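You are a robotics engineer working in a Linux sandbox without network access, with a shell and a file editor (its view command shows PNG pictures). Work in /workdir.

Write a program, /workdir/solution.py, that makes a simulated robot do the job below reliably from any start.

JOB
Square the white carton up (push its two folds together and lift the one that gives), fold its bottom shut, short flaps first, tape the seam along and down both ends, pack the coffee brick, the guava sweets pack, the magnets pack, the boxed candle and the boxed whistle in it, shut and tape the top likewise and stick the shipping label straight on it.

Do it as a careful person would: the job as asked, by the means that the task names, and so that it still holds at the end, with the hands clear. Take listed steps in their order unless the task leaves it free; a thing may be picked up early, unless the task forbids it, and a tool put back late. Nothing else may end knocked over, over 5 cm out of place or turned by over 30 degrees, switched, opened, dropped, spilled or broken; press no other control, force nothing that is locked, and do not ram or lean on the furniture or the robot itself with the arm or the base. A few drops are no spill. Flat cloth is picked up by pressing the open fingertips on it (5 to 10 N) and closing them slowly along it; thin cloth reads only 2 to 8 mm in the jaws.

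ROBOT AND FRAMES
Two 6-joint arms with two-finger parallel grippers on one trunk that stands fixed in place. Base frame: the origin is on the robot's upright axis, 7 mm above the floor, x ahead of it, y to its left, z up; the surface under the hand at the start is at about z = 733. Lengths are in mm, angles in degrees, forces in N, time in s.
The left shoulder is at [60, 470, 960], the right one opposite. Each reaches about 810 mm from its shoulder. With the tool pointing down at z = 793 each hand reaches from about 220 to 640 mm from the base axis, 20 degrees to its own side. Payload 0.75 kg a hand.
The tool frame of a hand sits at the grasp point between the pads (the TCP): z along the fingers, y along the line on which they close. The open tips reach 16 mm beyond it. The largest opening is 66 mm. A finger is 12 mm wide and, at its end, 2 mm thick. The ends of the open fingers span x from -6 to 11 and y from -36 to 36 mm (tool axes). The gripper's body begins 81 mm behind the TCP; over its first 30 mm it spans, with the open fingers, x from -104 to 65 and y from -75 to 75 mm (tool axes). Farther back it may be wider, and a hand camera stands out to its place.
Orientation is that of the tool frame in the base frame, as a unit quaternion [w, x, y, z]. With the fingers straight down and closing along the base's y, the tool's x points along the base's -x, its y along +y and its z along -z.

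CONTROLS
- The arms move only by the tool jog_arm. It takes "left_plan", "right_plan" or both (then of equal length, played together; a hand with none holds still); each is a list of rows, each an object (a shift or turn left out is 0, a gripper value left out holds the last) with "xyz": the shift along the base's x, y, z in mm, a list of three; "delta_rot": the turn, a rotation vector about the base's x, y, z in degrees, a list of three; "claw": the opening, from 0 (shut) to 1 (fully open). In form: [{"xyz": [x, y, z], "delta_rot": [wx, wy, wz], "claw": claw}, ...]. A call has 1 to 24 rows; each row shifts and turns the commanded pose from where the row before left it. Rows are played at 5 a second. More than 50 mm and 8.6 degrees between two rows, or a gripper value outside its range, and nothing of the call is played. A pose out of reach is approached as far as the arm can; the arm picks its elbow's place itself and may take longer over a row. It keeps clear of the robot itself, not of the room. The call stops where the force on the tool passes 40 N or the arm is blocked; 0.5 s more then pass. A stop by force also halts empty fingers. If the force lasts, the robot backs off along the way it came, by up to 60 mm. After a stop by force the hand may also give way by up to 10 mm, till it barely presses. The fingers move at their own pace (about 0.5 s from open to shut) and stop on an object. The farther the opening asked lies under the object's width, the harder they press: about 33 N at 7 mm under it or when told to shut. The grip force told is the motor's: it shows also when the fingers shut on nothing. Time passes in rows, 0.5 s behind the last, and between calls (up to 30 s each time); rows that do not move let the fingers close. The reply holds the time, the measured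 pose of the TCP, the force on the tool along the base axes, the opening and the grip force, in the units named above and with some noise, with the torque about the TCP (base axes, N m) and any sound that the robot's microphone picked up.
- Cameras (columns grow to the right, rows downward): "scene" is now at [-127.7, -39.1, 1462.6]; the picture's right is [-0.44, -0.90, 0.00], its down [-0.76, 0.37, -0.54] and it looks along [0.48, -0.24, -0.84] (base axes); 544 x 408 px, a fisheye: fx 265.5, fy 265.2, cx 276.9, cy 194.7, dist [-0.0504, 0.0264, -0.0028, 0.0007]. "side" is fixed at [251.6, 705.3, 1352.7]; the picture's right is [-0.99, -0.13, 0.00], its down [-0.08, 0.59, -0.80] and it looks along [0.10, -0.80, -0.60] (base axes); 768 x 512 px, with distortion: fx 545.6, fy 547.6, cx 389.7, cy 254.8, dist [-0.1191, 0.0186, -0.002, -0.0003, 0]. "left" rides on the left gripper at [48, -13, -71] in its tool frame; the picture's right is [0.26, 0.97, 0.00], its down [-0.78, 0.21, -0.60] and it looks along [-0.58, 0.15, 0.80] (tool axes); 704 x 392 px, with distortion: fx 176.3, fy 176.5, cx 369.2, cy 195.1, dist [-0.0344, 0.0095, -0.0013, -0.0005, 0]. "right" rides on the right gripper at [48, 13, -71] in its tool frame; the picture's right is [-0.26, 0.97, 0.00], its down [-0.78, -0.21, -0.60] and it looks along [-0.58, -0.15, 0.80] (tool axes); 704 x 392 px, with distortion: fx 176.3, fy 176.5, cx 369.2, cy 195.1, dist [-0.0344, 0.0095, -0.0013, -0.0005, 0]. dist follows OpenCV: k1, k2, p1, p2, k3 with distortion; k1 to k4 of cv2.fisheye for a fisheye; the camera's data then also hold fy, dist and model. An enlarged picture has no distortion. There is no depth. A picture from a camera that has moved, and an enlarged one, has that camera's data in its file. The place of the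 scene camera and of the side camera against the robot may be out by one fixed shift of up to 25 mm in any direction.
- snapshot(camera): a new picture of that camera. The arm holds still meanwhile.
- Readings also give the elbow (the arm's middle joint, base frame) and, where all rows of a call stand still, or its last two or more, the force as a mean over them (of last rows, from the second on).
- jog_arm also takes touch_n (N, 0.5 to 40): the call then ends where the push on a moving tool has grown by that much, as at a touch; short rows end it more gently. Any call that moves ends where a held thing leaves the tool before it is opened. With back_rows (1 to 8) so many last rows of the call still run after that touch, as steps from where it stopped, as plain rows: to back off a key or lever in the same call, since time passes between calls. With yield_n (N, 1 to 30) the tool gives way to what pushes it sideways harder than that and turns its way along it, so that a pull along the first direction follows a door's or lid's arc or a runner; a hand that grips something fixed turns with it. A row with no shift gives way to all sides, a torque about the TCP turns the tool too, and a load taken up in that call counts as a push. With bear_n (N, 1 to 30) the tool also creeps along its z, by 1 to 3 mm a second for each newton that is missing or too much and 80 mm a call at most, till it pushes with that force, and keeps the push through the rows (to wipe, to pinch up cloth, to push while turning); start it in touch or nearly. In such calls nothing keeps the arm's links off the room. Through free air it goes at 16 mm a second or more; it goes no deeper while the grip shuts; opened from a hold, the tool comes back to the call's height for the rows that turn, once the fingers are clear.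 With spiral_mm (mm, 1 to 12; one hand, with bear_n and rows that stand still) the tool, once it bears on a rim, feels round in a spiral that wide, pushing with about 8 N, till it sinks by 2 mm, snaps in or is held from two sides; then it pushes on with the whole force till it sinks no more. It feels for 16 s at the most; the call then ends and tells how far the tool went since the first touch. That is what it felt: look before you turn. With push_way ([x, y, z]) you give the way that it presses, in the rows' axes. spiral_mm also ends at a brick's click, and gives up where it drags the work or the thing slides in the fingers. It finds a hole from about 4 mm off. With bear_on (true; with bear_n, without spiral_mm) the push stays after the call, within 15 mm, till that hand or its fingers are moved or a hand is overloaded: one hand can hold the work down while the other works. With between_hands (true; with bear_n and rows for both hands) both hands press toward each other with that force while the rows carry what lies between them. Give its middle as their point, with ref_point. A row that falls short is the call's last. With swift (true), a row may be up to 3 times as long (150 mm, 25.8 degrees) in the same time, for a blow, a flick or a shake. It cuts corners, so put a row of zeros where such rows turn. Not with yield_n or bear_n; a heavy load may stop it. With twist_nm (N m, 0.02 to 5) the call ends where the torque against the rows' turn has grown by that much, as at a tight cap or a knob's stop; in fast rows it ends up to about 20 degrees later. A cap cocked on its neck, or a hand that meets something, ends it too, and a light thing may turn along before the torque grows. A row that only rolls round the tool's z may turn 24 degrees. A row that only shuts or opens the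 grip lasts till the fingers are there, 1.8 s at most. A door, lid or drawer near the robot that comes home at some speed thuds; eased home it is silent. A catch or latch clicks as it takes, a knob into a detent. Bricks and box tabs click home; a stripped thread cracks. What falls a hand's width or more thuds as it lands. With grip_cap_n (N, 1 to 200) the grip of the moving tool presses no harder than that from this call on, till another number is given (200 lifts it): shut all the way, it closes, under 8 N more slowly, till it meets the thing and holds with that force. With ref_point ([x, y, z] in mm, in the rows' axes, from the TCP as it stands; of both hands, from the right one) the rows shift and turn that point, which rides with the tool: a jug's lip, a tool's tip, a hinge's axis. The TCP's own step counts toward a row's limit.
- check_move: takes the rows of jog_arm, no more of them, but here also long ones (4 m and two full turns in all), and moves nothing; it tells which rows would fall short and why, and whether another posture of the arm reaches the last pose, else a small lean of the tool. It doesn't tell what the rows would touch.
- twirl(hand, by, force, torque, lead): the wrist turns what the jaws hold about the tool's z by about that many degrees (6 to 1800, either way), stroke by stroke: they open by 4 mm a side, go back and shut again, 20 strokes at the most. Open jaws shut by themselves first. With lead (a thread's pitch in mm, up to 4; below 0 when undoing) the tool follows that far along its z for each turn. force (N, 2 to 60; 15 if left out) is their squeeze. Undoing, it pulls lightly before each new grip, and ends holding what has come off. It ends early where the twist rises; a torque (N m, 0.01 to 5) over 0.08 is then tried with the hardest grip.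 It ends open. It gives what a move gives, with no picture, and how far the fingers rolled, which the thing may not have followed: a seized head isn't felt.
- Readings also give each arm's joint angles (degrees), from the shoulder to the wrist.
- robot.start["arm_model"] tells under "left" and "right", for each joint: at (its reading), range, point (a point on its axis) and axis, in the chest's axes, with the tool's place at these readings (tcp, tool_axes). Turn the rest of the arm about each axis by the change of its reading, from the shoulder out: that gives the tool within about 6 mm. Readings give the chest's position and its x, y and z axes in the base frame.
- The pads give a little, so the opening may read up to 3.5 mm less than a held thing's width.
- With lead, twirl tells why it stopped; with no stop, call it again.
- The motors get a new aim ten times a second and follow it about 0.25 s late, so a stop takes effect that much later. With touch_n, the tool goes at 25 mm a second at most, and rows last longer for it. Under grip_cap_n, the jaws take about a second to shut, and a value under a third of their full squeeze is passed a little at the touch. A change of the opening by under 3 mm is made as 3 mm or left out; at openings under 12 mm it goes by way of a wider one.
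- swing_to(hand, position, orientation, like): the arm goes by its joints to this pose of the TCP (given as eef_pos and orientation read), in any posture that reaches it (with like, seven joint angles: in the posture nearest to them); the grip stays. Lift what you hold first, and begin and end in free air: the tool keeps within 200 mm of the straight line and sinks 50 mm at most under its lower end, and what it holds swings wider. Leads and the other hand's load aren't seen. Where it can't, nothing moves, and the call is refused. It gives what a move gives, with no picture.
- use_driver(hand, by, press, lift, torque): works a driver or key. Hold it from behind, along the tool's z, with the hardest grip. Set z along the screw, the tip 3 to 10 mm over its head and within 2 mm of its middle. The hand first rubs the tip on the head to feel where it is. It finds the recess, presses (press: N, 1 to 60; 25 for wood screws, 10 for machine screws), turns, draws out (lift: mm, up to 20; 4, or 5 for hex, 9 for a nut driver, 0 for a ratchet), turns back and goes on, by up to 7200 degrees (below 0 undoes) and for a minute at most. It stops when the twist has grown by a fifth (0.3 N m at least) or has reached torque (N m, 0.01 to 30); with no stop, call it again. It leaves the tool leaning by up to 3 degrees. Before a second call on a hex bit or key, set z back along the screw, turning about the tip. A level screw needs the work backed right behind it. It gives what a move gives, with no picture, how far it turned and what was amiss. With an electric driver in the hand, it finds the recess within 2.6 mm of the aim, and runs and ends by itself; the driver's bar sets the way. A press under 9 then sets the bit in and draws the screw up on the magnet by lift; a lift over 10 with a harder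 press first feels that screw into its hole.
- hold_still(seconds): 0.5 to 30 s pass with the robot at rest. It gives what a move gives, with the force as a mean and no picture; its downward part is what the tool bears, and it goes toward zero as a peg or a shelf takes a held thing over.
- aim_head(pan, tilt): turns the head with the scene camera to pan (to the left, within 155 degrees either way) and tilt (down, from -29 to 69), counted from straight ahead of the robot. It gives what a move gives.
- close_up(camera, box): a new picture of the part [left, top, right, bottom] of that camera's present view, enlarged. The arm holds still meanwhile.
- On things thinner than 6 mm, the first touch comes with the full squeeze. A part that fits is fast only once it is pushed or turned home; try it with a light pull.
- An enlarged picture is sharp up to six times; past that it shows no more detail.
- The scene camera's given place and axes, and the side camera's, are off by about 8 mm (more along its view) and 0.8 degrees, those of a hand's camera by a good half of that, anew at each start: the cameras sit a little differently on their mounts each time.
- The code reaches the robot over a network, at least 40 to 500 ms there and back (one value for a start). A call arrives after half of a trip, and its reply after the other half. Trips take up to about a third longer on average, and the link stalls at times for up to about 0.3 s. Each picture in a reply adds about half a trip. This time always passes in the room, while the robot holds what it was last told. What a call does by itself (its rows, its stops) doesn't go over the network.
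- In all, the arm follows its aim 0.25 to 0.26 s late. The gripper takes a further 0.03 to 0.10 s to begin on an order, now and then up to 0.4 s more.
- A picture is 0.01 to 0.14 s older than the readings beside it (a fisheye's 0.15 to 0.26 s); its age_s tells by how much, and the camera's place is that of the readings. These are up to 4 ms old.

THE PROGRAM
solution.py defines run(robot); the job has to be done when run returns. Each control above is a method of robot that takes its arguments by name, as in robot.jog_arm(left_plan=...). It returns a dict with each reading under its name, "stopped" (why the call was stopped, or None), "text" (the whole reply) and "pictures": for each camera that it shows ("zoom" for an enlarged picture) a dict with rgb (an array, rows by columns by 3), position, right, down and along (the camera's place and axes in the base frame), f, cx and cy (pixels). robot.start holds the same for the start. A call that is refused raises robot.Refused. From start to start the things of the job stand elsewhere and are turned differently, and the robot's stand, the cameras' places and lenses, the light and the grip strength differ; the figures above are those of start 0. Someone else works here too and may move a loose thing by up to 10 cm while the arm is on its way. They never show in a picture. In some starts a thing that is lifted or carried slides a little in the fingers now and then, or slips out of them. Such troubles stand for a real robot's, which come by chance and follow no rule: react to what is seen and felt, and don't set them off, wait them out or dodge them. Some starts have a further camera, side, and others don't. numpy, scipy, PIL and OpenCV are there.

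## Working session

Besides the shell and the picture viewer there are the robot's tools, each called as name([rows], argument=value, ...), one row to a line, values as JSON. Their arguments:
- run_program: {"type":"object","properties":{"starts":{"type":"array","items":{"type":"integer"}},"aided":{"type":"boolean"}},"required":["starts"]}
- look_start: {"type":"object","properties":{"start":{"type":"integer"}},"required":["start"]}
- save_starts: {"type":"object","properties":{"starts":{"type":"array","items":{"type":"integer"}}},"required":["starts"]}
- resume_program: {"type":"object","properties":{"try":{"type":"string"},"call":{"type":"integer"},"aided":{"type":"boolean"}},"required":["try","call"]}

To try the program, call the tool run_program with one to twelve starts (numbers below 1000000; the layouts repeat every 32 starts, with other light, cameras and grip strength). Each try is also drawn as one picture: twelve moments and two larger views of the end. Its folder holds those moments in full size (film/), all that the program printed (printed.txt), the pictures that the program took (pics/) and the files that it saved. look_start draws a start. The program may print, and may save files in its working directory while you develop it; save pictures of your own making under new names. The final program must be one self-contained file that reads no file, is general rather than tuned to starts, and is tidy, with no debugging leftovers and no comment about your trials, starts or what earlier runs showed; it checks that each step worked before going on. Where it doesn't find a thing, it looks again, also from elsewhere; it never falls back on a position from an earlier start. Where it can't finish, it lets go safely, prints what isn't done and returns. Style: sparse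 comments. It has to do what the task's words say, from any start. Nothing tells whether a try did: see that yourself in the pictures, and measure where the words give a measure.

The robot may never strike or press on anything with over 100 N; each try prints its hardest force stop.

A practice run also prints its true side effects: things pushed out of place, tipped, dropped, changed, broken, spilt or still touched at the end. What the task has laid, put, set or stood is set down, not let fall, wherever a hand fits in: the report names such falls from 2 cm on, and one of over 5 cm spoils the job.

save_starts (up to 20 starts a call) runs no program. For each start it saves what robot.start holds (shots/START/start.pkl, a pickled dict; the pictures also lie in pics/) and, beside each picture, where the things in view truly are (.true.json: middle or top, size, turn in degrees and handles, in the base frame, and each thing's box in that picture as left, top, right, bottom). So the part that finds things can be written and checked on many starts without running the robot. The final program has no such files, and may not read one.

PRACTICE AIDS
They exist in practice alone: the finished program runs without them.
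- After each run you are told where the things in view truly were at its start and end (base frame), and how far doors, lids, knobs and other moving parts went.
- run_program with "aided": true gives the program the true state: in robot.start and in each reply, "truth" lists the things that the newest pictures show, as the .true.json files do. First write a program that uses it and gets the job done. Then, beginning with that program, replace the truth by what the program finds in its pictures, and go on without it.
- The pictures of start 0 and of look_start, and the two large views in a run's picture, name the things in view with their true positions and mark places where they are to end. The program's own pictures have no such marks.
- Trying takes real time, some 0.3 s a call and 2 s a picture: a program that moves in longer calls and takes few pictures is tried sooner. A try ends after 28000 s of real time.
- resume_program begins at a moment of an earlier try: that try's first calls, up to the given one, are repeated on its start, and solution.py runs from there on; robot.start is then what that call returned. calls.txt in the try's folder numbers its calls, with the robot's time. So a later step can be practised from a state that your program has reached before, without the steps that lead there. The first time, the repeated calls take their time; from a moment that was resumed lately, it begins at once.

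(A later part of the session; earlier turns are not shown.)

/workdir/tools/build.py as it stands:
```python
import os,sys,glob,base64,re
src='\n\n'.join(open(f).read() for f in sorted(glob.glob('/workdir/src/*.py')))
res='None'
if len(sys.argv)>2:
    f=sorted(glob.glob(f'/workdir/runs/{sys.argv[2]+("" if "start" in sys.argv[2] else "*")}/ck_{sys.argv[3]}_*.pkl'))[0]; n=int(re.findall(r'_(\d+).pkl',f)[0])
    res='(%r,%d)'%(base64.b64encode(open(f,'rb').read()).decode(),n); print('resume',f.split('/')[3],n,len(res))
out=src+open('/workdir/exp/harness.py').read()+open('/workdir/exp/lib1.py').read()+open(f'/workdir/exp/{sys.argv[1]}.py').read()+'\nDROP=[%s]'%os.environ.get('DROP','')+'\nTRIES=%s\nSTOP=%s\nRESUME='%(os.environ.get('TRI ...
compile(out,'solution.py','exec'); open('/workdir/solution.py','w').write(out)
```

View /workdir/runs/123_start187/film.png

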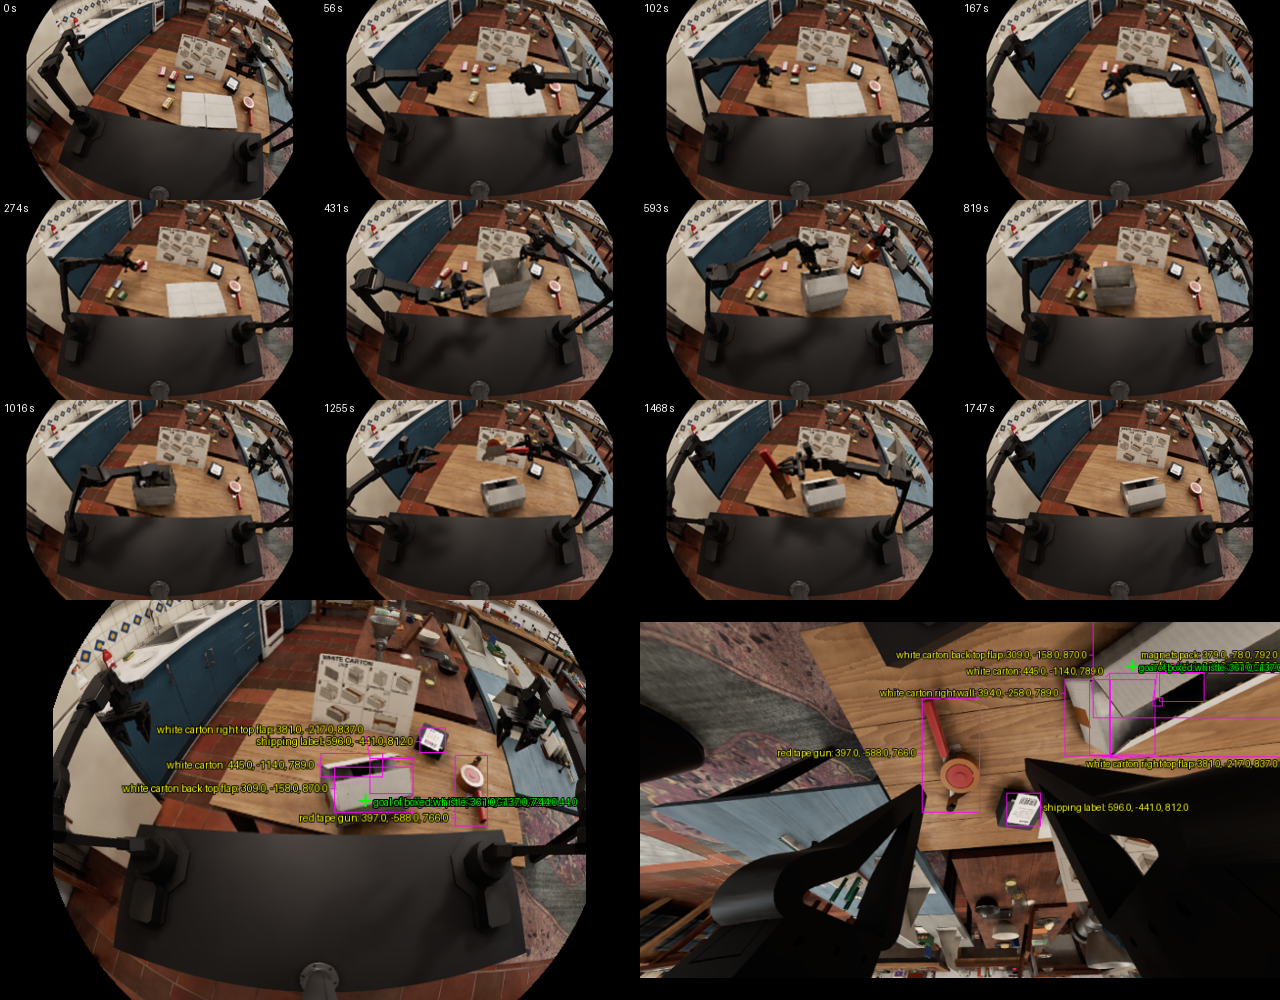

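View /workdir/runs/123_start188/film.png

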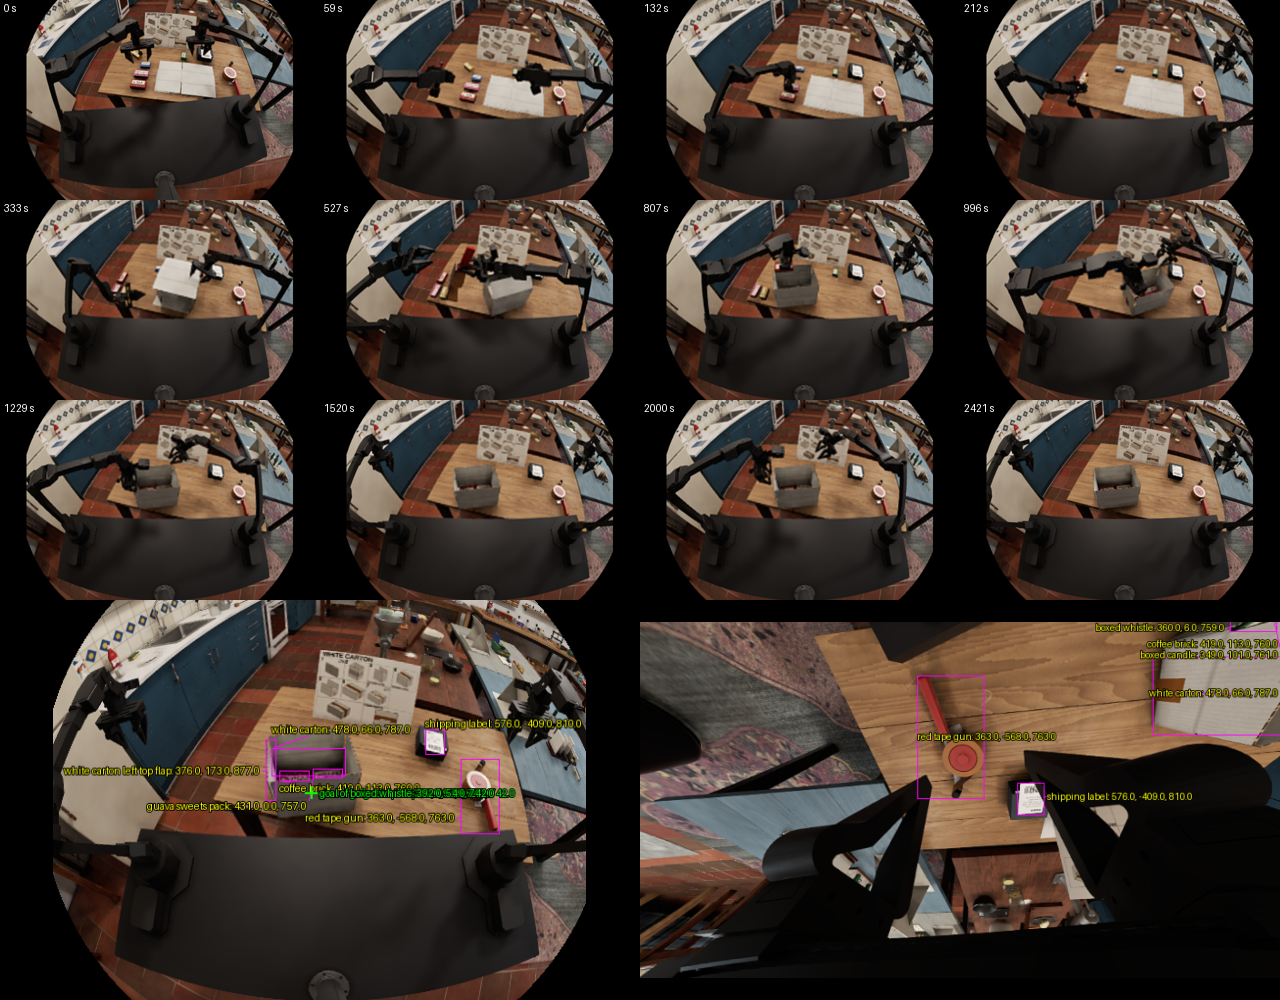

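```bash
cd /workdir && cp solution.py final_v1.py && cat src/b_arm.py src/e_room.py
```

```text
# ---------------------------------------------------------------- arms

ELBOW = vec(59.55, 0, 300)
UPPER_ARM, FOREARM, HAND = norm(ELBOW), 300.0, 199.7
REACH = 594.0
JOINT_MIN = vec(-170, -100, 28, -171, -101, -171)
JOINT_MAX = vec(170, 69, 174, 171, 122, 171)
DEAD_BAND = vec(0.16, 0.97, 0.42, 0.12, 0.2, 0.15)
STIFFNESS = vec(2.5, 4.5, 4.0, 1.2, 1.5, 0.4)  # N m per degree
SAFE_BURDEN = 9.1
TIP = 16.0
OPENING = 66.0


class Arm:
    """Kinematics of one arm. Poses and joints are true ones; the motors read them `error` short."""

    held = np.zeros((0, 4))
    opening = OPENING
    strain = rested = 0
    bends = (1, -1)

    def __init__(self, name, reply):
        self.name = name
        self.side = 1 if name == "left" else -1
        self.shoulder = vec(60, 470 * self.side, 960)
        self.error = np.zeros(6)
        self.mount = np.zeros(6)
        self.lean = np.zeros(6)
        self.load = None
        self.read(reply)
        self.command = self.forward(self.q + self.sag(self.q))
        self.aim = self.q

    def read(self, reply):
        w, x, y, z = reply[self.name + "_orientation"]
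        self.read_pose = pose(reply[self.name + "_eef_pos"], Rotation.from_quat([x, y, z, w]).as_matrix())
        q = np.delete(reply[self.name + "_joint angles"], 2)
        J = self.jacobian(q)[:3]
        miss = self.read_pose[:3, 3] - self.forward(q)[:3, 3]
        self.read_q = q + J.T @ np.linalg.solve(J @ J.T + np.eye(3), miss)
        self.width = reply[self.name + "_gripper_width"]
        self.force = np.array(reply[self.name + "_force"])

    @property
    def q(self):
        return self.read_q + self.error

    @property
    def pose(self):
        return self.forward(self.q)

    @property
    def target(self):
        return self.forward(self.aim)

    def chain(self, q):
        s, q = -self.side, np.transpose(q)
        waist = rz(s * q[0])
        elbow = self.shoulder + waist @ ry(q[1]) @ ELBOW
        forearm = waist @ ry(q[1] + q[2]) @ rz(s * q[3])
        wrist = elbow + FOREARM * forearm[..., 2]
        T = np.zeros(q.shape[1:] + (4, 4)) + np.eye(4)
        T[..., :3, :3] = forearm @ ry(q[4]) @ rz(s * q[5])
        T[..., :3, 3] = wrist + HAND * T[..., :3, 2]
        return waist, elbow, forearm, wrist, T

    def forward(self, q):
        return self.chain(q)[4]

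    def jacobian(self, q):
        """Shift (mm) and turn (degrees) of the tool for one degree of each joint."""
        waist, elbow, forearm, wrist, T = self.chain(q)
        s = -self.side
        about = np.array([s * Z, waist[:, 1], waist[:, 1], s * forearm[:, 2], forearm[:, 1], s * T[:3, 2]])
        levers = T[:3, 3] - np.array([self.shoulder, self.shoulder, elbow, wrist, wrist, wrist])
        return np.c_[np.radians(np.cross(about, levers)), about].T

    def joints(self, poses, bend):
        """Joints for poses with the wrist bent one way, or None if one is out of reach."""
        s, T = -self.side, np.array(poses)
        w = T[:, :3, 3] - HAND * T[:, :3, 2] - self.shoulder
        d = norm(w, axis=1)
        if d.max() > REACH:
            return None
        slope = acos(w[:, 2] / d)
        lift = acos((UPPER_ARM**2 + d * d - FOREARM**2) / (2 * UPPER_ARM * d))
        drop = acos((FOREARM**2 + d * d - UPPER_ARM**2) / (2 * FOREARM * d))
        shoulder = slope - lift - atan2(ELBOW[0], ELBOW[2])
        M = np.moveaxis(ry(-slope - drop) @ rz(-heading(w.T)) @ T[:, :3, :3], 0, 2)
        q = np.stack([s * heading(w.T), shoulder, slope + drop - shoulder, s * atan2(bend * M[1, 2], bend * M[0, 2]),
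                      bend * acos(M[2, 2]), s * atan2(bend * M[2, 1], -bend * M[2, 0])], 1)
        return q if self.allows(q) else None

    def allows(self, q):
        return np.all((q - self.error > JOINT_MIN) & (q - self.error < JOINT_MAX))

    def postures(self, T):
        """A hand that holds something keeps the bend of its wrist."""
        bends = [np.sign(self.aim[4])] if len(self.held) else self.bends
        return [q[0] for q in (self.joints([T], bend) for bend in bends) if q is not None]

    def track(self, poses, q=None):
        """Joints along a path of poses, or None where the arm cannot follow it."""
        q = self.aim if q is None else q
        path = self.joints(poses, np.sign(q[4]))
        if path is None or np.abs(np.diff(path, axis=0, prepend=[q])).max() > 40 or np.abs(path[:, 4]).min() < 6:
            return None
        return path

    def sag(self, q):
        """How far the joints have to be sent on to bear the arm's own weight."""
        waist, elbow, _, wrist, T = self.chain(q)
        out = np.diff([self.shoulder, elbow, wrist, T[:3, 3]], axis=0) @ waist[:, 0] / 300
        lift = self.jacobian(q)[2]
        return vec(0, out @ [-0.9, -0.8, -0.15], out @ [0, -0.35, -0.2], 0.125 * lift[3], 0.065 * lift[4],
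                   -0.25 * self.side * T[2, 1])

    def give(self, q, force, point=(0, 0, 0)):
        """How far the joints yield to a force that acts at a point of the tool."""
        lever = self.forward(q)[:3, :3] @ point
        J = self.jacobian(q)
        return (np.degrees(J[:3]).T @ force + J[3:].T @ np.cross(lever, force)) / 1000 / STIFFNESS

    def burden(self, q):
        """The moment (N m) of the arm and its load about the shoulder."""
        return -STIFFNESS[1] * (self.sag(q) + self.give(q, self.load[0] * Z, self.load[1]))[1]

    def order(self, q, push):
        """The pose to command so that the joints come to q in spite of friction, load and push."""
        strain = np.zeros(6)
        if self.load is not None:
            strain += self.give(q, self.load[0] * Z, self.load[1])
        if push is not None:
            strain += self.give(q, push[:3], push[3:])
        self.lean = np.clip(self.lean + (q + strain - self.aim - self.strain) / (0.1 if push is None else 0.2), -1, 1)
        self.aim, self.strain = q, strain
        return self.forward(q - self.error + self.sag(q) + strain + DEAD_BAND * self.lean)

    def learn(self, gain=0.7):
        """A miss in free air tells that the commanded pose is not quite where it is taken to be, or that a joint sticks."""
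        miss = gain * (self.q - self.aim)
        stuck = np.abs(self.q - self.rested) < 0.3 * np.abs(miss)
        lean = np.clip(self.lean - stuck * miss / DEAD_BAND, -1, 1)
        self.command = nudged(self.command, offset(self.target, self.forward(self.aim + miss + DEAD_BAND * (lean - self.lean))))
        self.lean, self.rested = lean, self.q


class Stroke:
    """Joints for each row of a move, with the opening (mm) and the push (force, tool point) to go with them."""

    def __init__(self, arm, joints, width=None, push=None):
        if joints is None:
            raise Failed(f"the {arm.name} arm does not reach")
        self.arm, self.joints = arm, list(joints)
        self.widths = None if width is None else np.broadcast_to(width, len(self.joints))
        self.pushes = None if push is None else np.broadcast_to(push, (len(self.joints), 6))

    def order(self, i):
        i = min(i, len(self.joints) - 1)
        T = self.arm.order(self.joints[i], None if self.pushes is None else self.pushes[i])
        return T, None if self.widths is None else self.widths[i]


def stroke(arm, poses, width=None, push=None):
    return Stroke(arm, arm.track(poses), width, push)


def pushing(force, point=(0, 0, TIP)):
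    return np.r_[force, point]


class Body:
    """The robot with its two arms and its cameras."""

    def __init__(self, robot):
        self.robot = robot
        self.left, self.right = self.arms = Arm("left", robot.start), Arm("right", robot.start)
        self.head_error, self.balance = np.zeros(6), {}
        self.views = {name: Picture(data) for name, data in robot.start["pictures"].items()}
        self.on_tool = {arm.name: inv(arm.read_pose) @ self.views[arm.name].pose for arm in self.arms}

    def other(self, arm):
        return self.right if arm is self.left else self.left

    def call(self, control, **arguments):
        try:
            reply = getattr(self.robot, control)(**arguments)
        except self.robot.Refused as refusal:
            raise Failed(f"refused: {refusal}") from refusal
        if "left_eef_pos" in reply:
            for arm in self.arms:
                arm.read(reply)
        return reply

    def move(self, control, arms, **arguments):
        try:
            reply = self.call(control, **arguments)
            trouble = reply["stopped"] or "out of reach" * ("out of reach" in reply["text"])
        except Failed as refusal:
            trouble = str(refusal)
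        if trouble:
            for arm in arms:
                arm.command, arm.aim = arm.read_pose, arm.q
            raise Failed(f"a move was {trouble}")
        return reply

    def play(self, *strokes, learn=True, **options):
        """Plays strokes together and returns the sounds heard."""
        orders, heard = [], ""
        last = [s.arm.command for s in strokes]
        for i in range(max(len(s.joints) for s in strokes)):
            goals = [s.order(i) for s in strokes]
            steps = [offset(A, B) for A, (B, _) in zip(last, goals)]
            n = int(max(max(norm(d[:3]) / 48, norm(d[3:]) / 8.4) for d in steps)) + 1
            orders += [[(nudged(A, d * (k + 1) / n), w) for A, d, (_, w) in zip(last, steps, goals)] for k in range(n)]
            last = [B for B, _ in goals]
        orders.append(orders[-1])
        for first in range(0, len(orders), 24):
            plans = {s.arm.name + "_plan": [self.row(s.arm, *both[k]) for both in orders[first:first + 24]]
                     for k, s in enumerate(strokes)}
            reply = self.move("jog_arm", [s.arm for s in strokes], **plans, **options)
            heard += "".join(line for line in reply["text"].splitlines() if line.startswith("heard"))
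        for s in strokes:
            if learn and s.pushes is None:
                s.arm.learn()
        return heard

    @staticmethod
    def row(arm, T, width):
        d = offset(arm.command, T)
        arm.command = T
        row = {"xyz": d[:3].tolist(), "delta_rot": d[3:].tolist()}
        if width is not None:
            arm.opening = width
            row["claw"] = float(np.clip(width / OPENING, 0, 1))
        return row

    def swing(self, arm, q):
        """Takes the wrist through its straight position, which rows cannot do."""
        T = arm.command = arm.order(q, None)
        x, y, z, w = Rotation.from_matrix(T[:3, :3]).as_quat()
        self.move("swing_to", [arm], hand=arm.name, position=T[:3, 3].tolist(), orientation=[w, x, y, z],
                  like=np.insert(q - arm.error, 2, 0).tolist())

    def settle(self, *arms, within=1.5, tries=4):
        for _ in range(tries):
            off = [a for a in arms if norm(offset(a.pose, a.target) * [1, 1, 1, 2, 2, 2]) > within]
            if not off:
                break
            self.play(*[Stroke(a, [a.aim]) for a in off])

    def touch_down(self, *arms):
        """Lowers hands that are just over something until they rest on it."""
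        def resistance(arm):
            return vec(arm.force[2], (arm.pose - arm.target)[2, 3])

        limits = {a: resistance(a) + [7, 3.5] for a in arms}
        for _ in range(9):
            moving = [a for a in arms if np.all(resistance(a) < limits[a])]
            if not moving:
                break
            self.lines(*[(a, shifted(a.target, -2 * Z)) for a in moving], learn=False)

    def line(self, arm, *poses, step=25.0, turn=5.0, width=None, push=None, **options):
        return self.play(stroke(arm, through([arm.target, *poses], step, turn), width, push), **options)

    def approach(self, arm, *poses, **options):
        """A line on which the robot may stop a little short, to keep off its platform."""
        if not succeeds(partial(self.line, arm, *poses, **options)) and norm(offset(arm.pose, poses[-1])) > 11:
            raise Failed(f"the {arm.name} hand is held up")

    def lines(self, *goals, step=25.0, **options):
        return self.play(*[stroke(arm, between(arm.target, T, step)) for arm, T in goals], **options)

    def grip(self, arm, width, **options):
        arm.opening = width
        rows = [{"claw": float(np.clip(width / OPENING, 0, 1))}] * 3
        self.call("jog_arm", **{arm.name + "_plan": rows}, **options)

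    def placed(self, camera, picture):
        """Puts a picture's camera where it truly is."""
        if camera == "scene":
            picture.pose = nudged(picture.read_pose, self.head_error)
        else:
            arm = getattr(self, camera)
            picture.read_q = arm.read_q
            picture.pose = arm.pose @ nudged(self.on_tool[camera], arm.mount)
        return picture

    def snapshot(self, camera):
        self.views[camera] = Picture(self.call("snapshot", camera=camera)["pictures"][camera])
        return self.placed(camera, self.views[camera].copy())

    def close_up(self, camera, points):
        """An enlarged picture that holds these points."""
        view = self.placed(camera, self.views[camera].copy())
        size = vec(*view.rgb.shape[1::-1])
        uv = np.clip(view.project(points), 0, size)
        half = np.maximum(np.ptp(uv, axis=0) / 2, size / 12)
        middle = np.clip((uv.min(0) + uv.max(0)) / 2, half, size - half)
        box = [int(v) for v in np.r_[middle - half, middle + half]]
        return self.placed(camera, Picture(self.call("close_up", camera=camera, box=box)["pictures"]["zoom"]))
# ---------------------------------------------------------------- shapes and free paths

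FINGER = np.array([(3.3 - 3.3 * k + s * (2.5 + 13.5 * k), 1 + 15 * k, 14 - 64 * k, 2.2 + 8.3 * k)
                   for k in (0, 0.1, 0.22, 0.38, 0.56, 0.77, 1) for s in (-1, 1)] + [(-9, 17, -68, 12), (9, 17, -68, 12)])
PALM = np.array([(0, y, -90, 19) for y in (-62, -38, -13, 13, 38, 62)]
                + [(-12, 0, -115, 33), (-52, 0, -128, 18), (-89, 0, -119, 30), (0, 0, -160, 36), (0, 0, -200, 40)])
LENS = np.array([(53, -13, -85, 13), (32, -8, -88, 9)])
PLATFORM = (pose([-70, 0, 803]), vec(500, 1400, 60))
ARM_BASES = [(pose([60, y, 873]), vec(180, 180, 80)) for y in (-470, 470)]


def arm_spheres(arm, q, width, bare=False):
    """Centres and radii of spheres that cover the arm, its hand and what it holds, for each row of joints."""
    _, elbow, _, wrist, T = arm.chain(np.atleast_2d(q))
    finger = FINGER + [0, width / 2, 0, 0]
    hand = np.vstack([finger, finger * [1, -1, 1, 1], PALM, LENS * [1, arm.side, 1, 1], Arm.held if bare else arm.held])
    links = np.r_[np.linspace(wrist, elbow, 8)[1:], np.linspace(elbow, arm.shoulder, 6)[1:4]].swapaxes(0, 1)
    centres = hand[:, :3] @ T[:, :3, :3].swapaxes(1, 2) + T[:, None, :3, 3]
    return np.hstack([centres, links]), np.r_[hand[:, 3], [38] * 4, [50] * 6]


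def gaps(centres, radii, boxes):
    """Distance of each sphere from the nearest box (pose, size), as far as it matters."""
    points, least = centres.reshape(-1, 3), np.full(centres.size // 3, 110.0)
    for T, size in boxes:
        near = ((points - T[:3, 3]) ** 2) @ np.ones(3) < (norm(size) / 2 + 110) ** 2
        d = np.abs(T[:3, :3].T @ (points[near] - T[:3, 3]).T) - size[:, None] / 2
        least[near] = np.minimum(least[near], norm(np.maximum(d, 0), axis=0) + np.minimum(d.max(0), 0))
    return least.reshape(centres.shape[:-1]) - radii


def lowest(boxes):
    return min(apply(T, box_corners(size))[:, 2].min() for T, size in boxes)


def gap_between(a, b):
    """The least distance of two sets of spheres, row by row."""
    squares = (a[0] ** 2).sum(2)[:, :, None] + (b[0] ** 2).sum(2)[:, None] - 2 * a[0] @ b[0].swapaxes(1, 2)
    return (np.sqrt(np.abs(squares)) - a[1][:, None] - b[1]).min((1, 2))


HALF_LENGTH, HALF_WIDTH, HALF_HEIGHT, FLAP, BOARD = 122.0, 87.0, 50.5, 86.5, 4.0


def hinge(k, end=1, skew=0):
    """Frame of a flap's hinge in the carton's (x along, z to the upper end): x out of the wall, z along the unfolded flap.

    Flaps 0 and 2 are the short ones. The carton is square at a skew of 0 and flat at 88."""
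    if k % 2:
        wall = pose((2 - k) * (rz(-skew) @ vec(0, HALF_WIDTH - 2, 0) + 2 * Y), rz(90 * k))
    else:
        wall = pose((1 - k) * HALF_LENGTH * X, rz(90 * k - skew))
    return wall @ pose(R=rx(90 - 90 * end)) @ pose((HALF_HEIGHT if k % 2 else HALF_HEIGHT - BOARD) * Z)


def carton_boxes(C, upper=(0, 0, 0, 0), lower=(0, 0, 0, 0), skew=0):
    boxes = []
    for k in range(4):
        span = 2 * (HALF_LENGTH if k % 2 else HALF_WIDTH)
        top = hinge(k, 1, skew)
        boxes.append((C @ top @ pose(-top[2, 3] * Z), vec(BOARD, span + BOARD, 2 * top[2, 3])))
        for end, folds in ((1, upper), (-1, lower)):
            boxes.append((C @ hinge(k, end, skew) @ pose(R=ry(-folds[k])) @ pose(FLAP / 2 * Z), vec(BOARD, span - 10, FLAP)))
    return boxes


def pointing(head, pitch, roll=0):
    """Tool axes for fingers that point along a heading and down by a pitch; unrolled, the small camera is below."""
    return rz(head) @ ry(90 + pitch) @ rz(roll)


def fingertip(point, R, y=0.0):
    return pose(point, R) @ pose([-3.3, -y, -TIP])


def backed(T, by):
    return T @ pose([0, 0, -by])


def from_above(T, height):
    return [shifted(T, height * Z), T]


def joint_distance(a, b):
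    return norm((a - b) * vec(1.3, 1.3, 1.2, 0.8, 0.8, 0.7), axis=-1)


def free_path(arm, goal, boxes, other, width, margin):
    """Corners of a path by the joints that keeps clear of the boxes and of the other arm's spheres."""

    def clearance(q):
        spheres = arm_spheres(arm, q, width)
        return np.minimum(gaps(*spheres, boxes).min(1), gap_between(spheres, other) - 20)

    def clear(a, b):
        line = np.array(joint_line(a, b, 2))
        needed = np.minimum(margin, np.min([c - 3 + joint_distance(line, end) for end, c in ends], 0))
        return all(np.all(clearance(line[::k]) > needed[::k]) for k in (8, 1))

    def near(q):
        if random.random() < 0.5:
            return q + random.normal(size=6) * vec(15, 12, 15, 30, 25, 30) + random.random() * (PARKED - q) * [0.5, 1, 1, 0, 0, 0]
        T = arm.forward(q)
        away = random.uniform(0, 130) * Z - random.uniform(0, 110) * T[:3, 2] + random.normal(size=3) * 12
        path = arm.track(between(T, shifted(T, away)), q)
        return q if path is None else path[-1]

    def straightened(path):
        corners = [path[0]]
        while len(path) > 1:
            path = path[next(i for i in range(len(path) - 1, 0, -1) if i == 1 or clear(path[0], path[i])):]
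            corners.append(path[0])
        return np.array(corners)

    random = np.random.default_rng(0)
    ends = [(q, clearance(q)) for q in (arm.aim, goal)]
    if clear(arm.aim, goal):
        return [goal]
    trees, paths = ([[arm.aim]], [[goal]]), []
    for k in range(600):
        mine, theirs = trees[k % 2], trees[1 - k % 2]
        path = mine[random.integers(len(mine))]
        q = near(path[-1])
        if arm.allows(q) and max(q[4] * np.sign(end[4]) for end, _ in ends) > 20 and clear(path[-1], q):
            mine.append(path + [q])
            nearest = sorted(theirs, key=lambda p: joint_distance(p[-1], q))[:3]
            paths += [straightened((mine[-1] + rest[::-1])[::1 - 2 * (k % 2)]) for rest in nearest if clear(q, rest[-1])][:1]
        if len(paths) > (7 if len(arm.held) else 1):
            break
    return list(min(paths, key=lambda p: joint_distance(p[1:], p[:-1]).sum())[1:]) if paths else None


def travel(body, boxes, *goals):
    """Takes arms to (arm, joints, opening) through free air, together where they do not meet."""
    for margin, order in itertools.product((25, 15, 8), (goals, goals[::-1])[:len(goals)]):
        at = {a: (a.aim, a.width) for a in body.arms}
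        strokes = []
        for arm, goal, width in order:
            widest = max(arm.width, width or 0)
            corners = free_path(arm, goal, boxes, arm_spheres(body.other(arm), *at[body.other(arm)]), widest, margin)
            if corners is None:
                break
            rows = [q for a, b in zip([arm.aim] + corners, corners) for q in joint_line(a, b, 4.5 if arm.load else 6.5) + [b]]
            late = np.linspace(-1, 2, len(rows)) > 0
            strokes.append(Stroke(arm, rows, None if width is None else np.where(late, width, arm.opening)))
            at[arm] = goal, widest
        else:
            break
    else:
        raise Failed("no free way for the " + " and ".join(g[0].name for g in goals) + " arm")
    flips = any(s.arm.aim[4] * q[4] < 0 for s in strokes for q in s.joints)
    if len(strokes) == 2 and not flips and all(
            gap_between(*[arm_spheres(s.arm, s.joints[min(i, len(s.joints) - 1)], OPENING) for s in strokes])[0] > 50
            for i in range(max(len(s.joints) for s in strokes))):
        body.play(*strokes)
        return
    for s in strokes:
        bends = [np.sign(q[4]) * (abs(q[4]) > 14 or q is s.joints[-1]) for q in s.joints]
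        for bend, rows in itertools.groupby(range(len(bends)), bends.__getitem__):
            rows = list(rows)
            if bend * s.arm.aim[4] < 0:
                body.swing(s.arm, s.joints[rows[0]])
            if bend:
                body.play(Stroke(s.arm, [s.joints[i] for i in rows], None if s.widths is None else s.widths[rows]))


def entry(arm, poses):
    """Joints at the first of these poses from which the arm can follow them all, or None."""
    path = [poses[0]] + through(poses)
    tracks = [np.array(t) for t in (arm.track(path, q) for q in arm.postures(poses[0])) if t is not None]

    def cost(t):
        return joint_distance(t[0], arm.aim) + 20 * max(0, np.abs(t[:, [3, 5]]).max() - 155)

    return min(tracks, key=cost)[0] if tracks else None


def ease(arm, joints, boxes, width, others=(), touching=()):
    """Scores a path: clear of boxes, the other arm's spheres, the joints' limits and the straight wrist.

    The fingertips may meet the `touching` boxes."""
    some = joints[np.unique(np.linspace(0, len(joints) - 1, 9).astype(int))]
    centres, radii = arm_spheres(arm, some, width)
    clear = min(15, gaps(centres, radii, boxes).min(), gaps(centres[:, radii > 8], radii[radii > 8], touching).min(),
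                *[gap_between((centres, radii), other).min() - 5 for other in others])
    if gaps(centres, radii, [PLATFORM]).min() < 30:  # the robot keeps off its platform by the motors' readings
        clear = min(clear, gaps(*arm_spheres(arm, some - arm.error, width, bare=True), [PLATFORM]).min() - 5)
    read = joints - arm.error
    room = np.minimum(read - JOINT_MIN - [0, 0, 5, 0, 0, 0], JOINT_MAX - read).min()
    straight = np.abs(joints[:, 4]).min()
    return (clear + 0.6 * min(room - 12, 0) + 0.6 * min(straight - 22, 0) - 3 * (joints[0, 4] * arm.aim[4] < 0)
            - 0.01 * joint_distance(joints[0], arm.aim))


def ranked(arm, plan, choices, *surroundings, **more):
    """Score, arguments and first joints of each way to follow the poses that plan() gives, the easiest first."""
    found = []
    for choice in itertools.product(*choices):
        poses = plan(*choice)
        for q in arm.postures(poses[0]):
            joints = arm.track([poses[0]] + through(poses, 50, 12), q)
            if joints is not None:
                found.append((ease(arm, joints, *surroundings, **more), choice, q))
    return sorted(found, key=lambda f: -f[0])


def easiest(arm, plan, choices, *surroundings, enough=np.inf):
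    """Of ways that are easy enough, the one with the smallest arguments is taken."""
    found = ranked(arm, plan, choices, *surroundings)
    if not found:
        raise Failed(f"the {arm.name} arm does not reach")
    score, choice, q = max(found, key=lambda way: (min(way[0], enough), -norm(way[1])))
    log("easiest", arm.name, choice, score, ii(q), worst(arm, arm.track(plan(*choice)[:1] + through(plan(*choice), 50, 12), q), *surroundings[:2]))
    return choice, q
```

```bash
cd /workdir && TRIES=5 python3 tools/build.py full && cat tools/l.sh tools/t.sh
```

```text
#!/bin/bash
# l.sh run from to
awk -v a=$2 -v b=$3 '$1>=a && $1<=b' /workdir/runs/$1/log.txt | grep -vE "${X:-easiest|see_label|see_gun|TEXT..stopped}" | sed -E 's/ t[0-9]+//; s/np.float64//g; s/ \(the readings.*one//' | cut -c1-${W:-140}
#!/bin/bash
for d in /workdir/runs/$1_start*; do o=$(grep "TROUBLE\|GAVE" $d/log.txt | sed -E 's/ t[0-9]+ TROUBLE//; s/; the commanded pose is now the measured one//; s/ \(the readings are from after the stop\)//; s/:[0-9]+//g; s/>line>move//' | cut -c1-${W:-150}); [ -n "$o" ] && echo "== ${d##*start}" && echo "$o"; done
```

run_program(starts=[186,187,188], aided=true)

```text
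start 186: the program ran to its end; ended at 1504 s after 757 calls; force stops 0; side effects: none; picture: runs/124_start186/film.png
truly, at the start (base frame, mm): white carton middle [328.0, 127.0, 737.0], turned -88.0 degrees; coffee brick middle [263.0, 316.0, 753.0], turned 77.0 degrees; white carton inside top [283.0, 126.0, 823.0], turned -88.0 degrees; guava sweets pack middle [501.0, 290.0, 750.0], turned 170.0 degrees; magnets pack middle [332.0, 463.0, 747.0], turned -79.0 degrees; boxed candle middle [534.0, 440.0, 754.0], turned -81.0 degrees; boxed whistle middle [549.0, 101.0, 752.0], turned -11.0 degrees; shipping label middle [614.0, -105.0, 810.0], turned -82.0 degrees; red tape gun middle [488.0, -350.0, 764.0], turned 40.0 degrees; white carton left wall middle [326.0, 162.0, 744.0], turned to 2.0 degrees (shut 90.0, open 0.0); white carton left bottom flap middle [236.0, 159.0, 744.0], turned to 0.0 degrees (shut 90.0, open 0.0); white carton left top flap middle [416.0, 166.0, 744.0], turned to 0.0 degrees (shut 90.0, open 0.0); white carton front bottom flap middle [234.0, 124.0, 737.0], turned to 0.0 degrees (shut 90.0, open 0.0); white carton front top flap middle [421.0, 131.0, 737.0], turned to 0.0 degrees (shut 90.0, open 0.0)
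truly, at the end (base frame, mm): white carton middle [427.0, 69.0, 787.0], turned -70.0 degrees; coffee brick middle [361.0, 107.0, 760.0], turned -68.0 degrees; white carton inside top [345.0, 40.0, 743.0], turned -70.0 degrees; guava sweets pack middle [397.0, 0.0, 757.0], turned -70.0 degrees; magnets pack middle [361.0, 103.0, 790.0], turned 114.0 degrees; boxed candle middle [295.0, 76.0, 761.0], turned 110.0 degrees; boxed whistle middle [327.0, -12.0, 759.0], turned -61.0 degrees; shipping label middle [309.0, 20.0, 840.0], turned 20.0 degrees; red tape gun middle [483.0, -354.0, 764.0], turned 41.0 degrees
truly, parts that move: white carton left wall turns from 90 (shut) to 0 (open) degrees: 2 at the start, 2 to 92 on the way, 87.7 at the end; white carton left bottom flap turns from 90 (shut) to 0 (open) degrees: 0 at the start, 0 to 94.7 on the way, 89.7 at the end; white carton left top flap turns from 90 (shut) to 0 (open) degrees: 0 at the start, -2.5 to 94.8 on the way, 89.9 at the end; white carton front bottom flap turns from 90 (shut) to 0 (open) degrees: 0 at the start, -2.6 to 90.3 on the way, 90 at the end; white carton front top flap turns from 90 (shut) to 0 (open) degrees: 0 at the start, -1.8 to 90.3 on the way, 90.1 at the end; white carton right wall turns from 90 (shut) to 0 (open) degrees: 2 at the start, 2 to 92 on the way, 87.7 at the end; white carton right top flap turns from 90 (shut) to 0 (open) degrees: -0 at the start, -4.8 to 120.5 on the way, 89.9 at the end; white carton back top flap turns from 90 (shut) to 0 (open) degrees: 0 at the start, 0 to 90.1 on the way, 90.1 at the end

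start 187: the program ran to its end; ended at 1534 s after 738 calls; force stops 0; side effects: none; picture: runs/124_start187/film.png
truly, at the start (base frame, mm): white carton middle [360.0, -165.0, 738.0], turned -86.0 degrees; coffee brick middle [616.0, 36.0, 755.0], turned -13.0 degrees; white carton inside top [316.0, -168.0, 825.0], turned -86.0 degrees; guava sweets pack middle [655.0, 136.0, 752.0], turned -180.0 degrees; magnets pack middle [640.0, -85.0, 749.0], turned 106.0 degrees; boxed candle middle [353.0, 46.0, 756.0], turned -23.0 degrees; boxed whistle middle [502.0, 44.0, 754.0], turned 85.0 degrees; shipping label middle [596.0, -441.0, 812.0], turned -121.0 degrees; white carton back wall middle [371.0, -334.0, 748.0], turned to 178.0 degrees (shut 90.0, open 0.0); white carton back top flap middle [465.0, -328.0, 748.0], turned to 0.0 degrees (shut 90.0, open 0.0); white carton back bottom flap middle [277.0, -340.0, 748.0], turned to 0.0 degrees (shut 90.0, open 0.0); label feeder middle [619.0, -454.0, 774.0], turned -121.0 degrees; red tape gun middle [417.0, -584.0, 766.0], turned -10.0 degrees; white carton front top flap middle [454.0, -159.0, 738.0], turned to 0.0 degrees (shut 90.0, open 0.0); white carton left wall middle [358.0, -130.0, 745.0], turned to 2.0 degrees (shut 90.0, open 0.0); white carton left top flap middle [448.0, -124.0, 745.0], turned to 0.0 degrees (shut 90.0, open 0.0)
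truly, at the end (base frame, mm): white carton middle [476.0, -49.0, 789.0], turned -73.0 degrees; coffee brick middle [411.0, -13.0, 762.0], turned -73.0 degrees; white carton inside top [393.0, -75.0, 744.0], turned -73.0 degrees; guava sweets pack middle [444.0, -121.0, 759.0], turned 108.0 degrees; magnets pack middle [412.0, -15.0, 792.0], turned 107.0 degrees; boxed candle middle [344.0, -38.0, 763.0], turned 106.0 degrees; boxed whistle middle [364.0, -130.0, 761.0], turned -67.0 degrees; shipping label middle [357.0, -90.0, 842.0], turned 17.0 degrees; red tape gun middle [418.0, -584.0, 766.0], turned -5.0 degrees; white carton right top flap middle [416.0, -154.0, 836.0], turned to 90.0 degrees (shut 90.0, open 0.0)
truly, parts that move: white carton back wall turns from 90 (shut) to 0 (open) degrees: 178 at the start, 82.3 to 178 on the way, 92.3 at the end; white carton back top flap turns from 90 (shut) to 0 (open) degrees: 0 at the start, -0.5 to 90.3 on the way, 90.3 at the end; white carton back bottom flap turns from 90 (shut) to 0 (open) degrees: 0 at the start, -1.5 to 90.3 on the way, 90 at the end; white carton front top flap turns from 90 (shut) to 0 (open) degrees: 0 at the start, -2.4 to 90.3 on the way, 90.2 at the end; white carton left wall turns from 90 (shut) to 0 (open) degrees: 2 at the start, 2 to 97.7 on the way, 87.7 at the end; white carton left top flap turns from 90 (shut) to 0 (open) degrees: 0 at the start, 0 to 94.1 on the way, 90 at the end; white carton front bottom flap turns from 90 (shut) to 0 (open) degrees: 0 at the start, -1.7 to 90.3 on the way, 90 at the end; white carton left bottom flap turns from 90 (shut) to 0 (open) degrees: 0 at the start, 0 to 94.2 on the way, 89.7 at the end

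start 188: the program ran to its end; ended at 1555 s after 746 calls; force stops 0; side effects: none; picture: runs/124_start188/film.png
truly, at the start (base frame, mm): white carton middle [420.0, -140.0, 736.0], turned -104.0 degrees; coffee brick middle [367.0, 105.0, 752.0], turned -104.0 degrees; white carton inside top [377.0, -129.0, 823.0], turned -104.0 degrees; guava sweets pack middle [454.0, 84.0, 749.0], turned -104.0 degrees; magnets pack middle [539.0, 53.0, 746.0], turned -102.0 degrees; boxed candle middle [653.0, 119.0, 753.0], turned 39.0 degrees; boxed whistle middle [597.0, -247.0, 751.0], turned -21.0 degrees; shipping label middle [576.0, -409.0, 810.0], turned -104.0 degrees; white carton back wall middle [380.0, -305.0, 746.0], turned to 178.0 degrees (shut 90.0, open 0.0); white carton back top flap middle [471.0, -327.0, 746.0], turned to 0.0 degrees (shut 90.0, open 0.0); white carton back bottom flap middle [289.0, -282.0, 746.0], turned to 0.0 degrees (shut 90.0, open 0.0); white carton left wall middle [429.0, -105.0, 743.0], turned to 2.0 degrees (shut 90.0, open 0.0); white carton front top flap middle [512.0, -162.0, 736.0], turned to 0.0 degrees (shut 90.0, open 0.0); white carton front bottom flap middle [329.0, -117.0, 736.0], turned to 0.0 degrees (shut 90.0, open 0.0); white carton left top flap middle [516.0, -127.0, 743.0], turned to 0.0 degrees (shut 90.0, open 0.0); white carton left bottom flap middle [341.0, -84.0, 743.0], turned to 0.0 degrees (shut 90.0, open 0.0)
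truly, at the end (base frame, mm): white carton middle [489.0, -44.0, 787.0], turned -70.0 degrees; coffee brick middle [426.0, -9.0, 760.0], turned -67.0 degrees; white carton inside top [407.0, -74.0, 742.0], turned -70.0 degrees; guava sweets pack middle [458.0, -116.0, 757.0], turned -70.0 degrees; magnets pack middle [420.0, -15.0, 790.0], turned 109.0 degrees; boxed candle middle [355.0, -37.0, 761.0], turned 110.0 degrees; boxed whistle middle [387.0, -128.0, 759.0], turned 110.0 degrees; shipping label middle [372.0, -90.0, 839.0], turned 20.0 degrees; red tape gun middle [361.0, -569.0, 763.0], turned -3.0 degrees
truly, parts that move: white carton back wall turns from 90 (shut) to 0 (open) degrees: 178 at the start, 84.8 to 178 on the way, 92.1 at the end; white carton back top flap turns from 90 (shut) to 0 (open) degrees: 0 at the start, -0.7 to 90.3 on the way, 90.2 at the end; white carton back bottom flap turns from 90 (shut) to 0 (open) degrees: 0 at the start, -1 to 90.3 on the way, 90 at the end; white carton left wall turns from 90 (shut) to 0 (open) degrees: 2 at the start, 2 to 95.2 on the way, 87.9 at the end; white carton front top flap turns from 90 (shut) to 0 (open) degrees: 0 at the start, -0.8 to 90.3 on the way, 90.1 at the end; white carton front bottom flap turns from 90 (shut) to 0 (open) degrees: 0 at the start, -2.4 to 90.3 on the way, 90 at the end; white carton left top flap turns from 90 (shut) to 0 (open) degrees: 0 at the start, 0 to 92.7 on the way, 89.9 at the end; white carton left bottom flap turns from 90 (shut) to 0 (open) degrees: 0 at the start, 0 to 94.4 on the way, 89.7 at the end
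```

```bash
cd /workdir; tools/t.sh 124; sed -n 225,300p runs/123_start186/calls.txt | awk '{printf "%s:%s:%s ", $1,$2,$4}'; echo; ls runs/123_start186/pics | wc -l; ls runs/123_start186/pics | tail -4; grep -n "easiest right" runs/124_start186/log.txt | cut -c1-150 | head -40; cat exp/full.py; cat tools/build.py
```

```text
== 186
221 a flap stands open beside the hand tape_seam>lay_tape>press_seam
247 a flap stands open beside the hand tape_seam>lay_tape>press_seam
611 the tape tore tape_seam>lay_tape
== 188
171 the carton is not to be seen open_carton>square_up>see_carton
225:423.6:jog_arm 226:425.6:jog_arm 227:425.8:close_up 228:426.0:snapshot 229:430.2:jog_arm 230:431.2:jog_arm 231:432.3:jog_arm 232:433.4:jog_arm 233:433.6:close_up 234:435.7:jog_arm 235:439.6:jog_arm 236:441.3:jog_arm 237:446.8:jog_arm 238:448.5:jog_arm 239:449.6:jog_arm 240:450.7:jog_arm 241:450.9:close_up 242:452.9:jog_arm 243:454.4:jog_arm 244:458.3:jog_arm 245:460.0:jog_arm 246:465.4:jog_arm 247:467.3:jog_arm 248:468.5:jog_arm 249:474.0:jog_arm 250:476.3:jog_arm 251:481.9:jog_arm 252:484.2:jog_arm 253:486.3:jog_arm 254:488.6:jog_arm 255:491.9:jog_arm 256:496.1:jog_arm 257:497.6:jog_arm 258:503.1:jog_arm 259:508.6:jog_arm 260:510.3:jog_arm 261:512.0:hold_still 262:513.5:jog_arm 263:515.6:jog_arm 264:515.8:close_up 265:521.8:jog_arm 266:523.1:jog_arm 267:523.2:close_up 268:523.9:close_up 269:524.3:close_up 270:524.8:close_up 271:525.4:close_up 272:525.8:close_up 273:526.3:close_up 274:528.0:jog_arm 275:529.6:hold_still 276:529.9:close_up 277:530.5:close_up 278:531.3:close_up 279:531.6:close_up 280:532.2:close_up 281:532.8:close_up 282:533.2:close_up 283:533.7:close_up 284:535.4:jog_arm 285:537.1:hold_still 286:537.3:close_up 287:538.0:close_up 288:538.7:close_up 289:539.0:close_up 290:539.5:close_up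 291:540.1:close_up 292:540.5:close_up 293:541.1:close_up 294:542.7:jog_arm 295:544.4:hold_still 296:544.5:close_up 297:545.3:close_up 298:546.0:close_up 299:546.4:close_up 300:546.9:close_up 
342
426_zoom.json
426_zoom.png
427_zoom.json
427_zoom.png
46:125 t224 easiest right (120,) 13.16 (37 42 126 140 74 -142) 
52:149 t289 easiest right (18,) 9.94 (6 16 100 -110 -89 62) 
59:174 t336 easiest right (-12, 0) 12.84 (20 6 99 160 -69 -14) 
61:178 t345 easiest right (-12, 0) 15.00 (20 5 99 160 -69 -15) 
120:305 t580 easiest right (-12, 0) 9.29 (19 4 107 158 -62 -13) 
123:313 t608 easiest right (-90, -25) 12.56 (-13 -16 127 -138 -76 -15) 
128:320 t621 easiest right (330,) 10.57 (-8 37 112 -110 -94 -1) 
132:329 t645 easiest right (135,) 13.80 (19 40 112 -84 -82 73) 
173:471 t906 easiest right (30, 0) 13.89 (36 29 72 28 66 -68) 
177:480 t926 easiest right (0,) 14.23 (20 -8 122 35 48 -11) 
182:500 t976 easiest right (18,) 10.28 (7 28 100 -110 -87 51) 
189:533 t1038 easiest right (-12, 0) 10.08 (20 6 99 160 -69 -15) 
191:538 t1048 easiest right (-12, 0) 15.00 (20 6 99 160 -69 -15) 
263:676 t1327 easiest right (-12, 0) 12.61 (19 4 107 158 -63 -13) 
266:684 t1354 easiest right (-90, -25) 12.60 (-11 -4 133 -134 -63 -29) 
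CK='survey room square stand fold1 tape1 flip pack fold2 tape2 label tidy'.split()
def main(robot,st):
    if st is None:
        b=Body(robot); job=TJob(b,calibrate(b)); k=-1
    else: b,job,k=st
    for k in range(k+1,STOP):
        try: attempt(job,list(STEPS.values())[k],TRIES)
        except Failed: give_up(job); raise
        if not k: gauge(job); log('plan',job.places)
        checkpoint(CK[k],(b,job,k))
import os,sys,glob,base64,re
src='\n\n'.join(open(f).read() for f in sorted(glob.glob('/workdir/src/*.py')))
res='None'
if len(sys.argv)>2:
    f=sorted(glob.glob(f'/workdir/runs/{sys.argv[2]+("" if "start" in sys.argv[2] else "*")}/ck_{sys.argv[3]}_*.pkl'))[0]; n=int(re.findall(r'_(\d+).pkl',f)[0])
    res='(%r,%d)'%(base64.b64encode(open(f,'rb').read()).decode(),n); print('resume',f.split('/')[3],n,len(res))
out=src+open('/workdir/exp/harness.py').read()+open('/workdir/exp/lib1.py').read()+open(f'/workdir/exp/{sys.argv[1]}.py').read()+'\nDROP=[%s]'%os.environ.get('DROP','')+'\nTRIES=%s\nSTOP=%s\nRESUME='%(os.environ.get('TRIES',3),os.environ.get('STOP','len(STEPS)'))+res+'\n'
compile(out,'solution.py','exec'); open('/workdir/solution.py','w').write(out)
```

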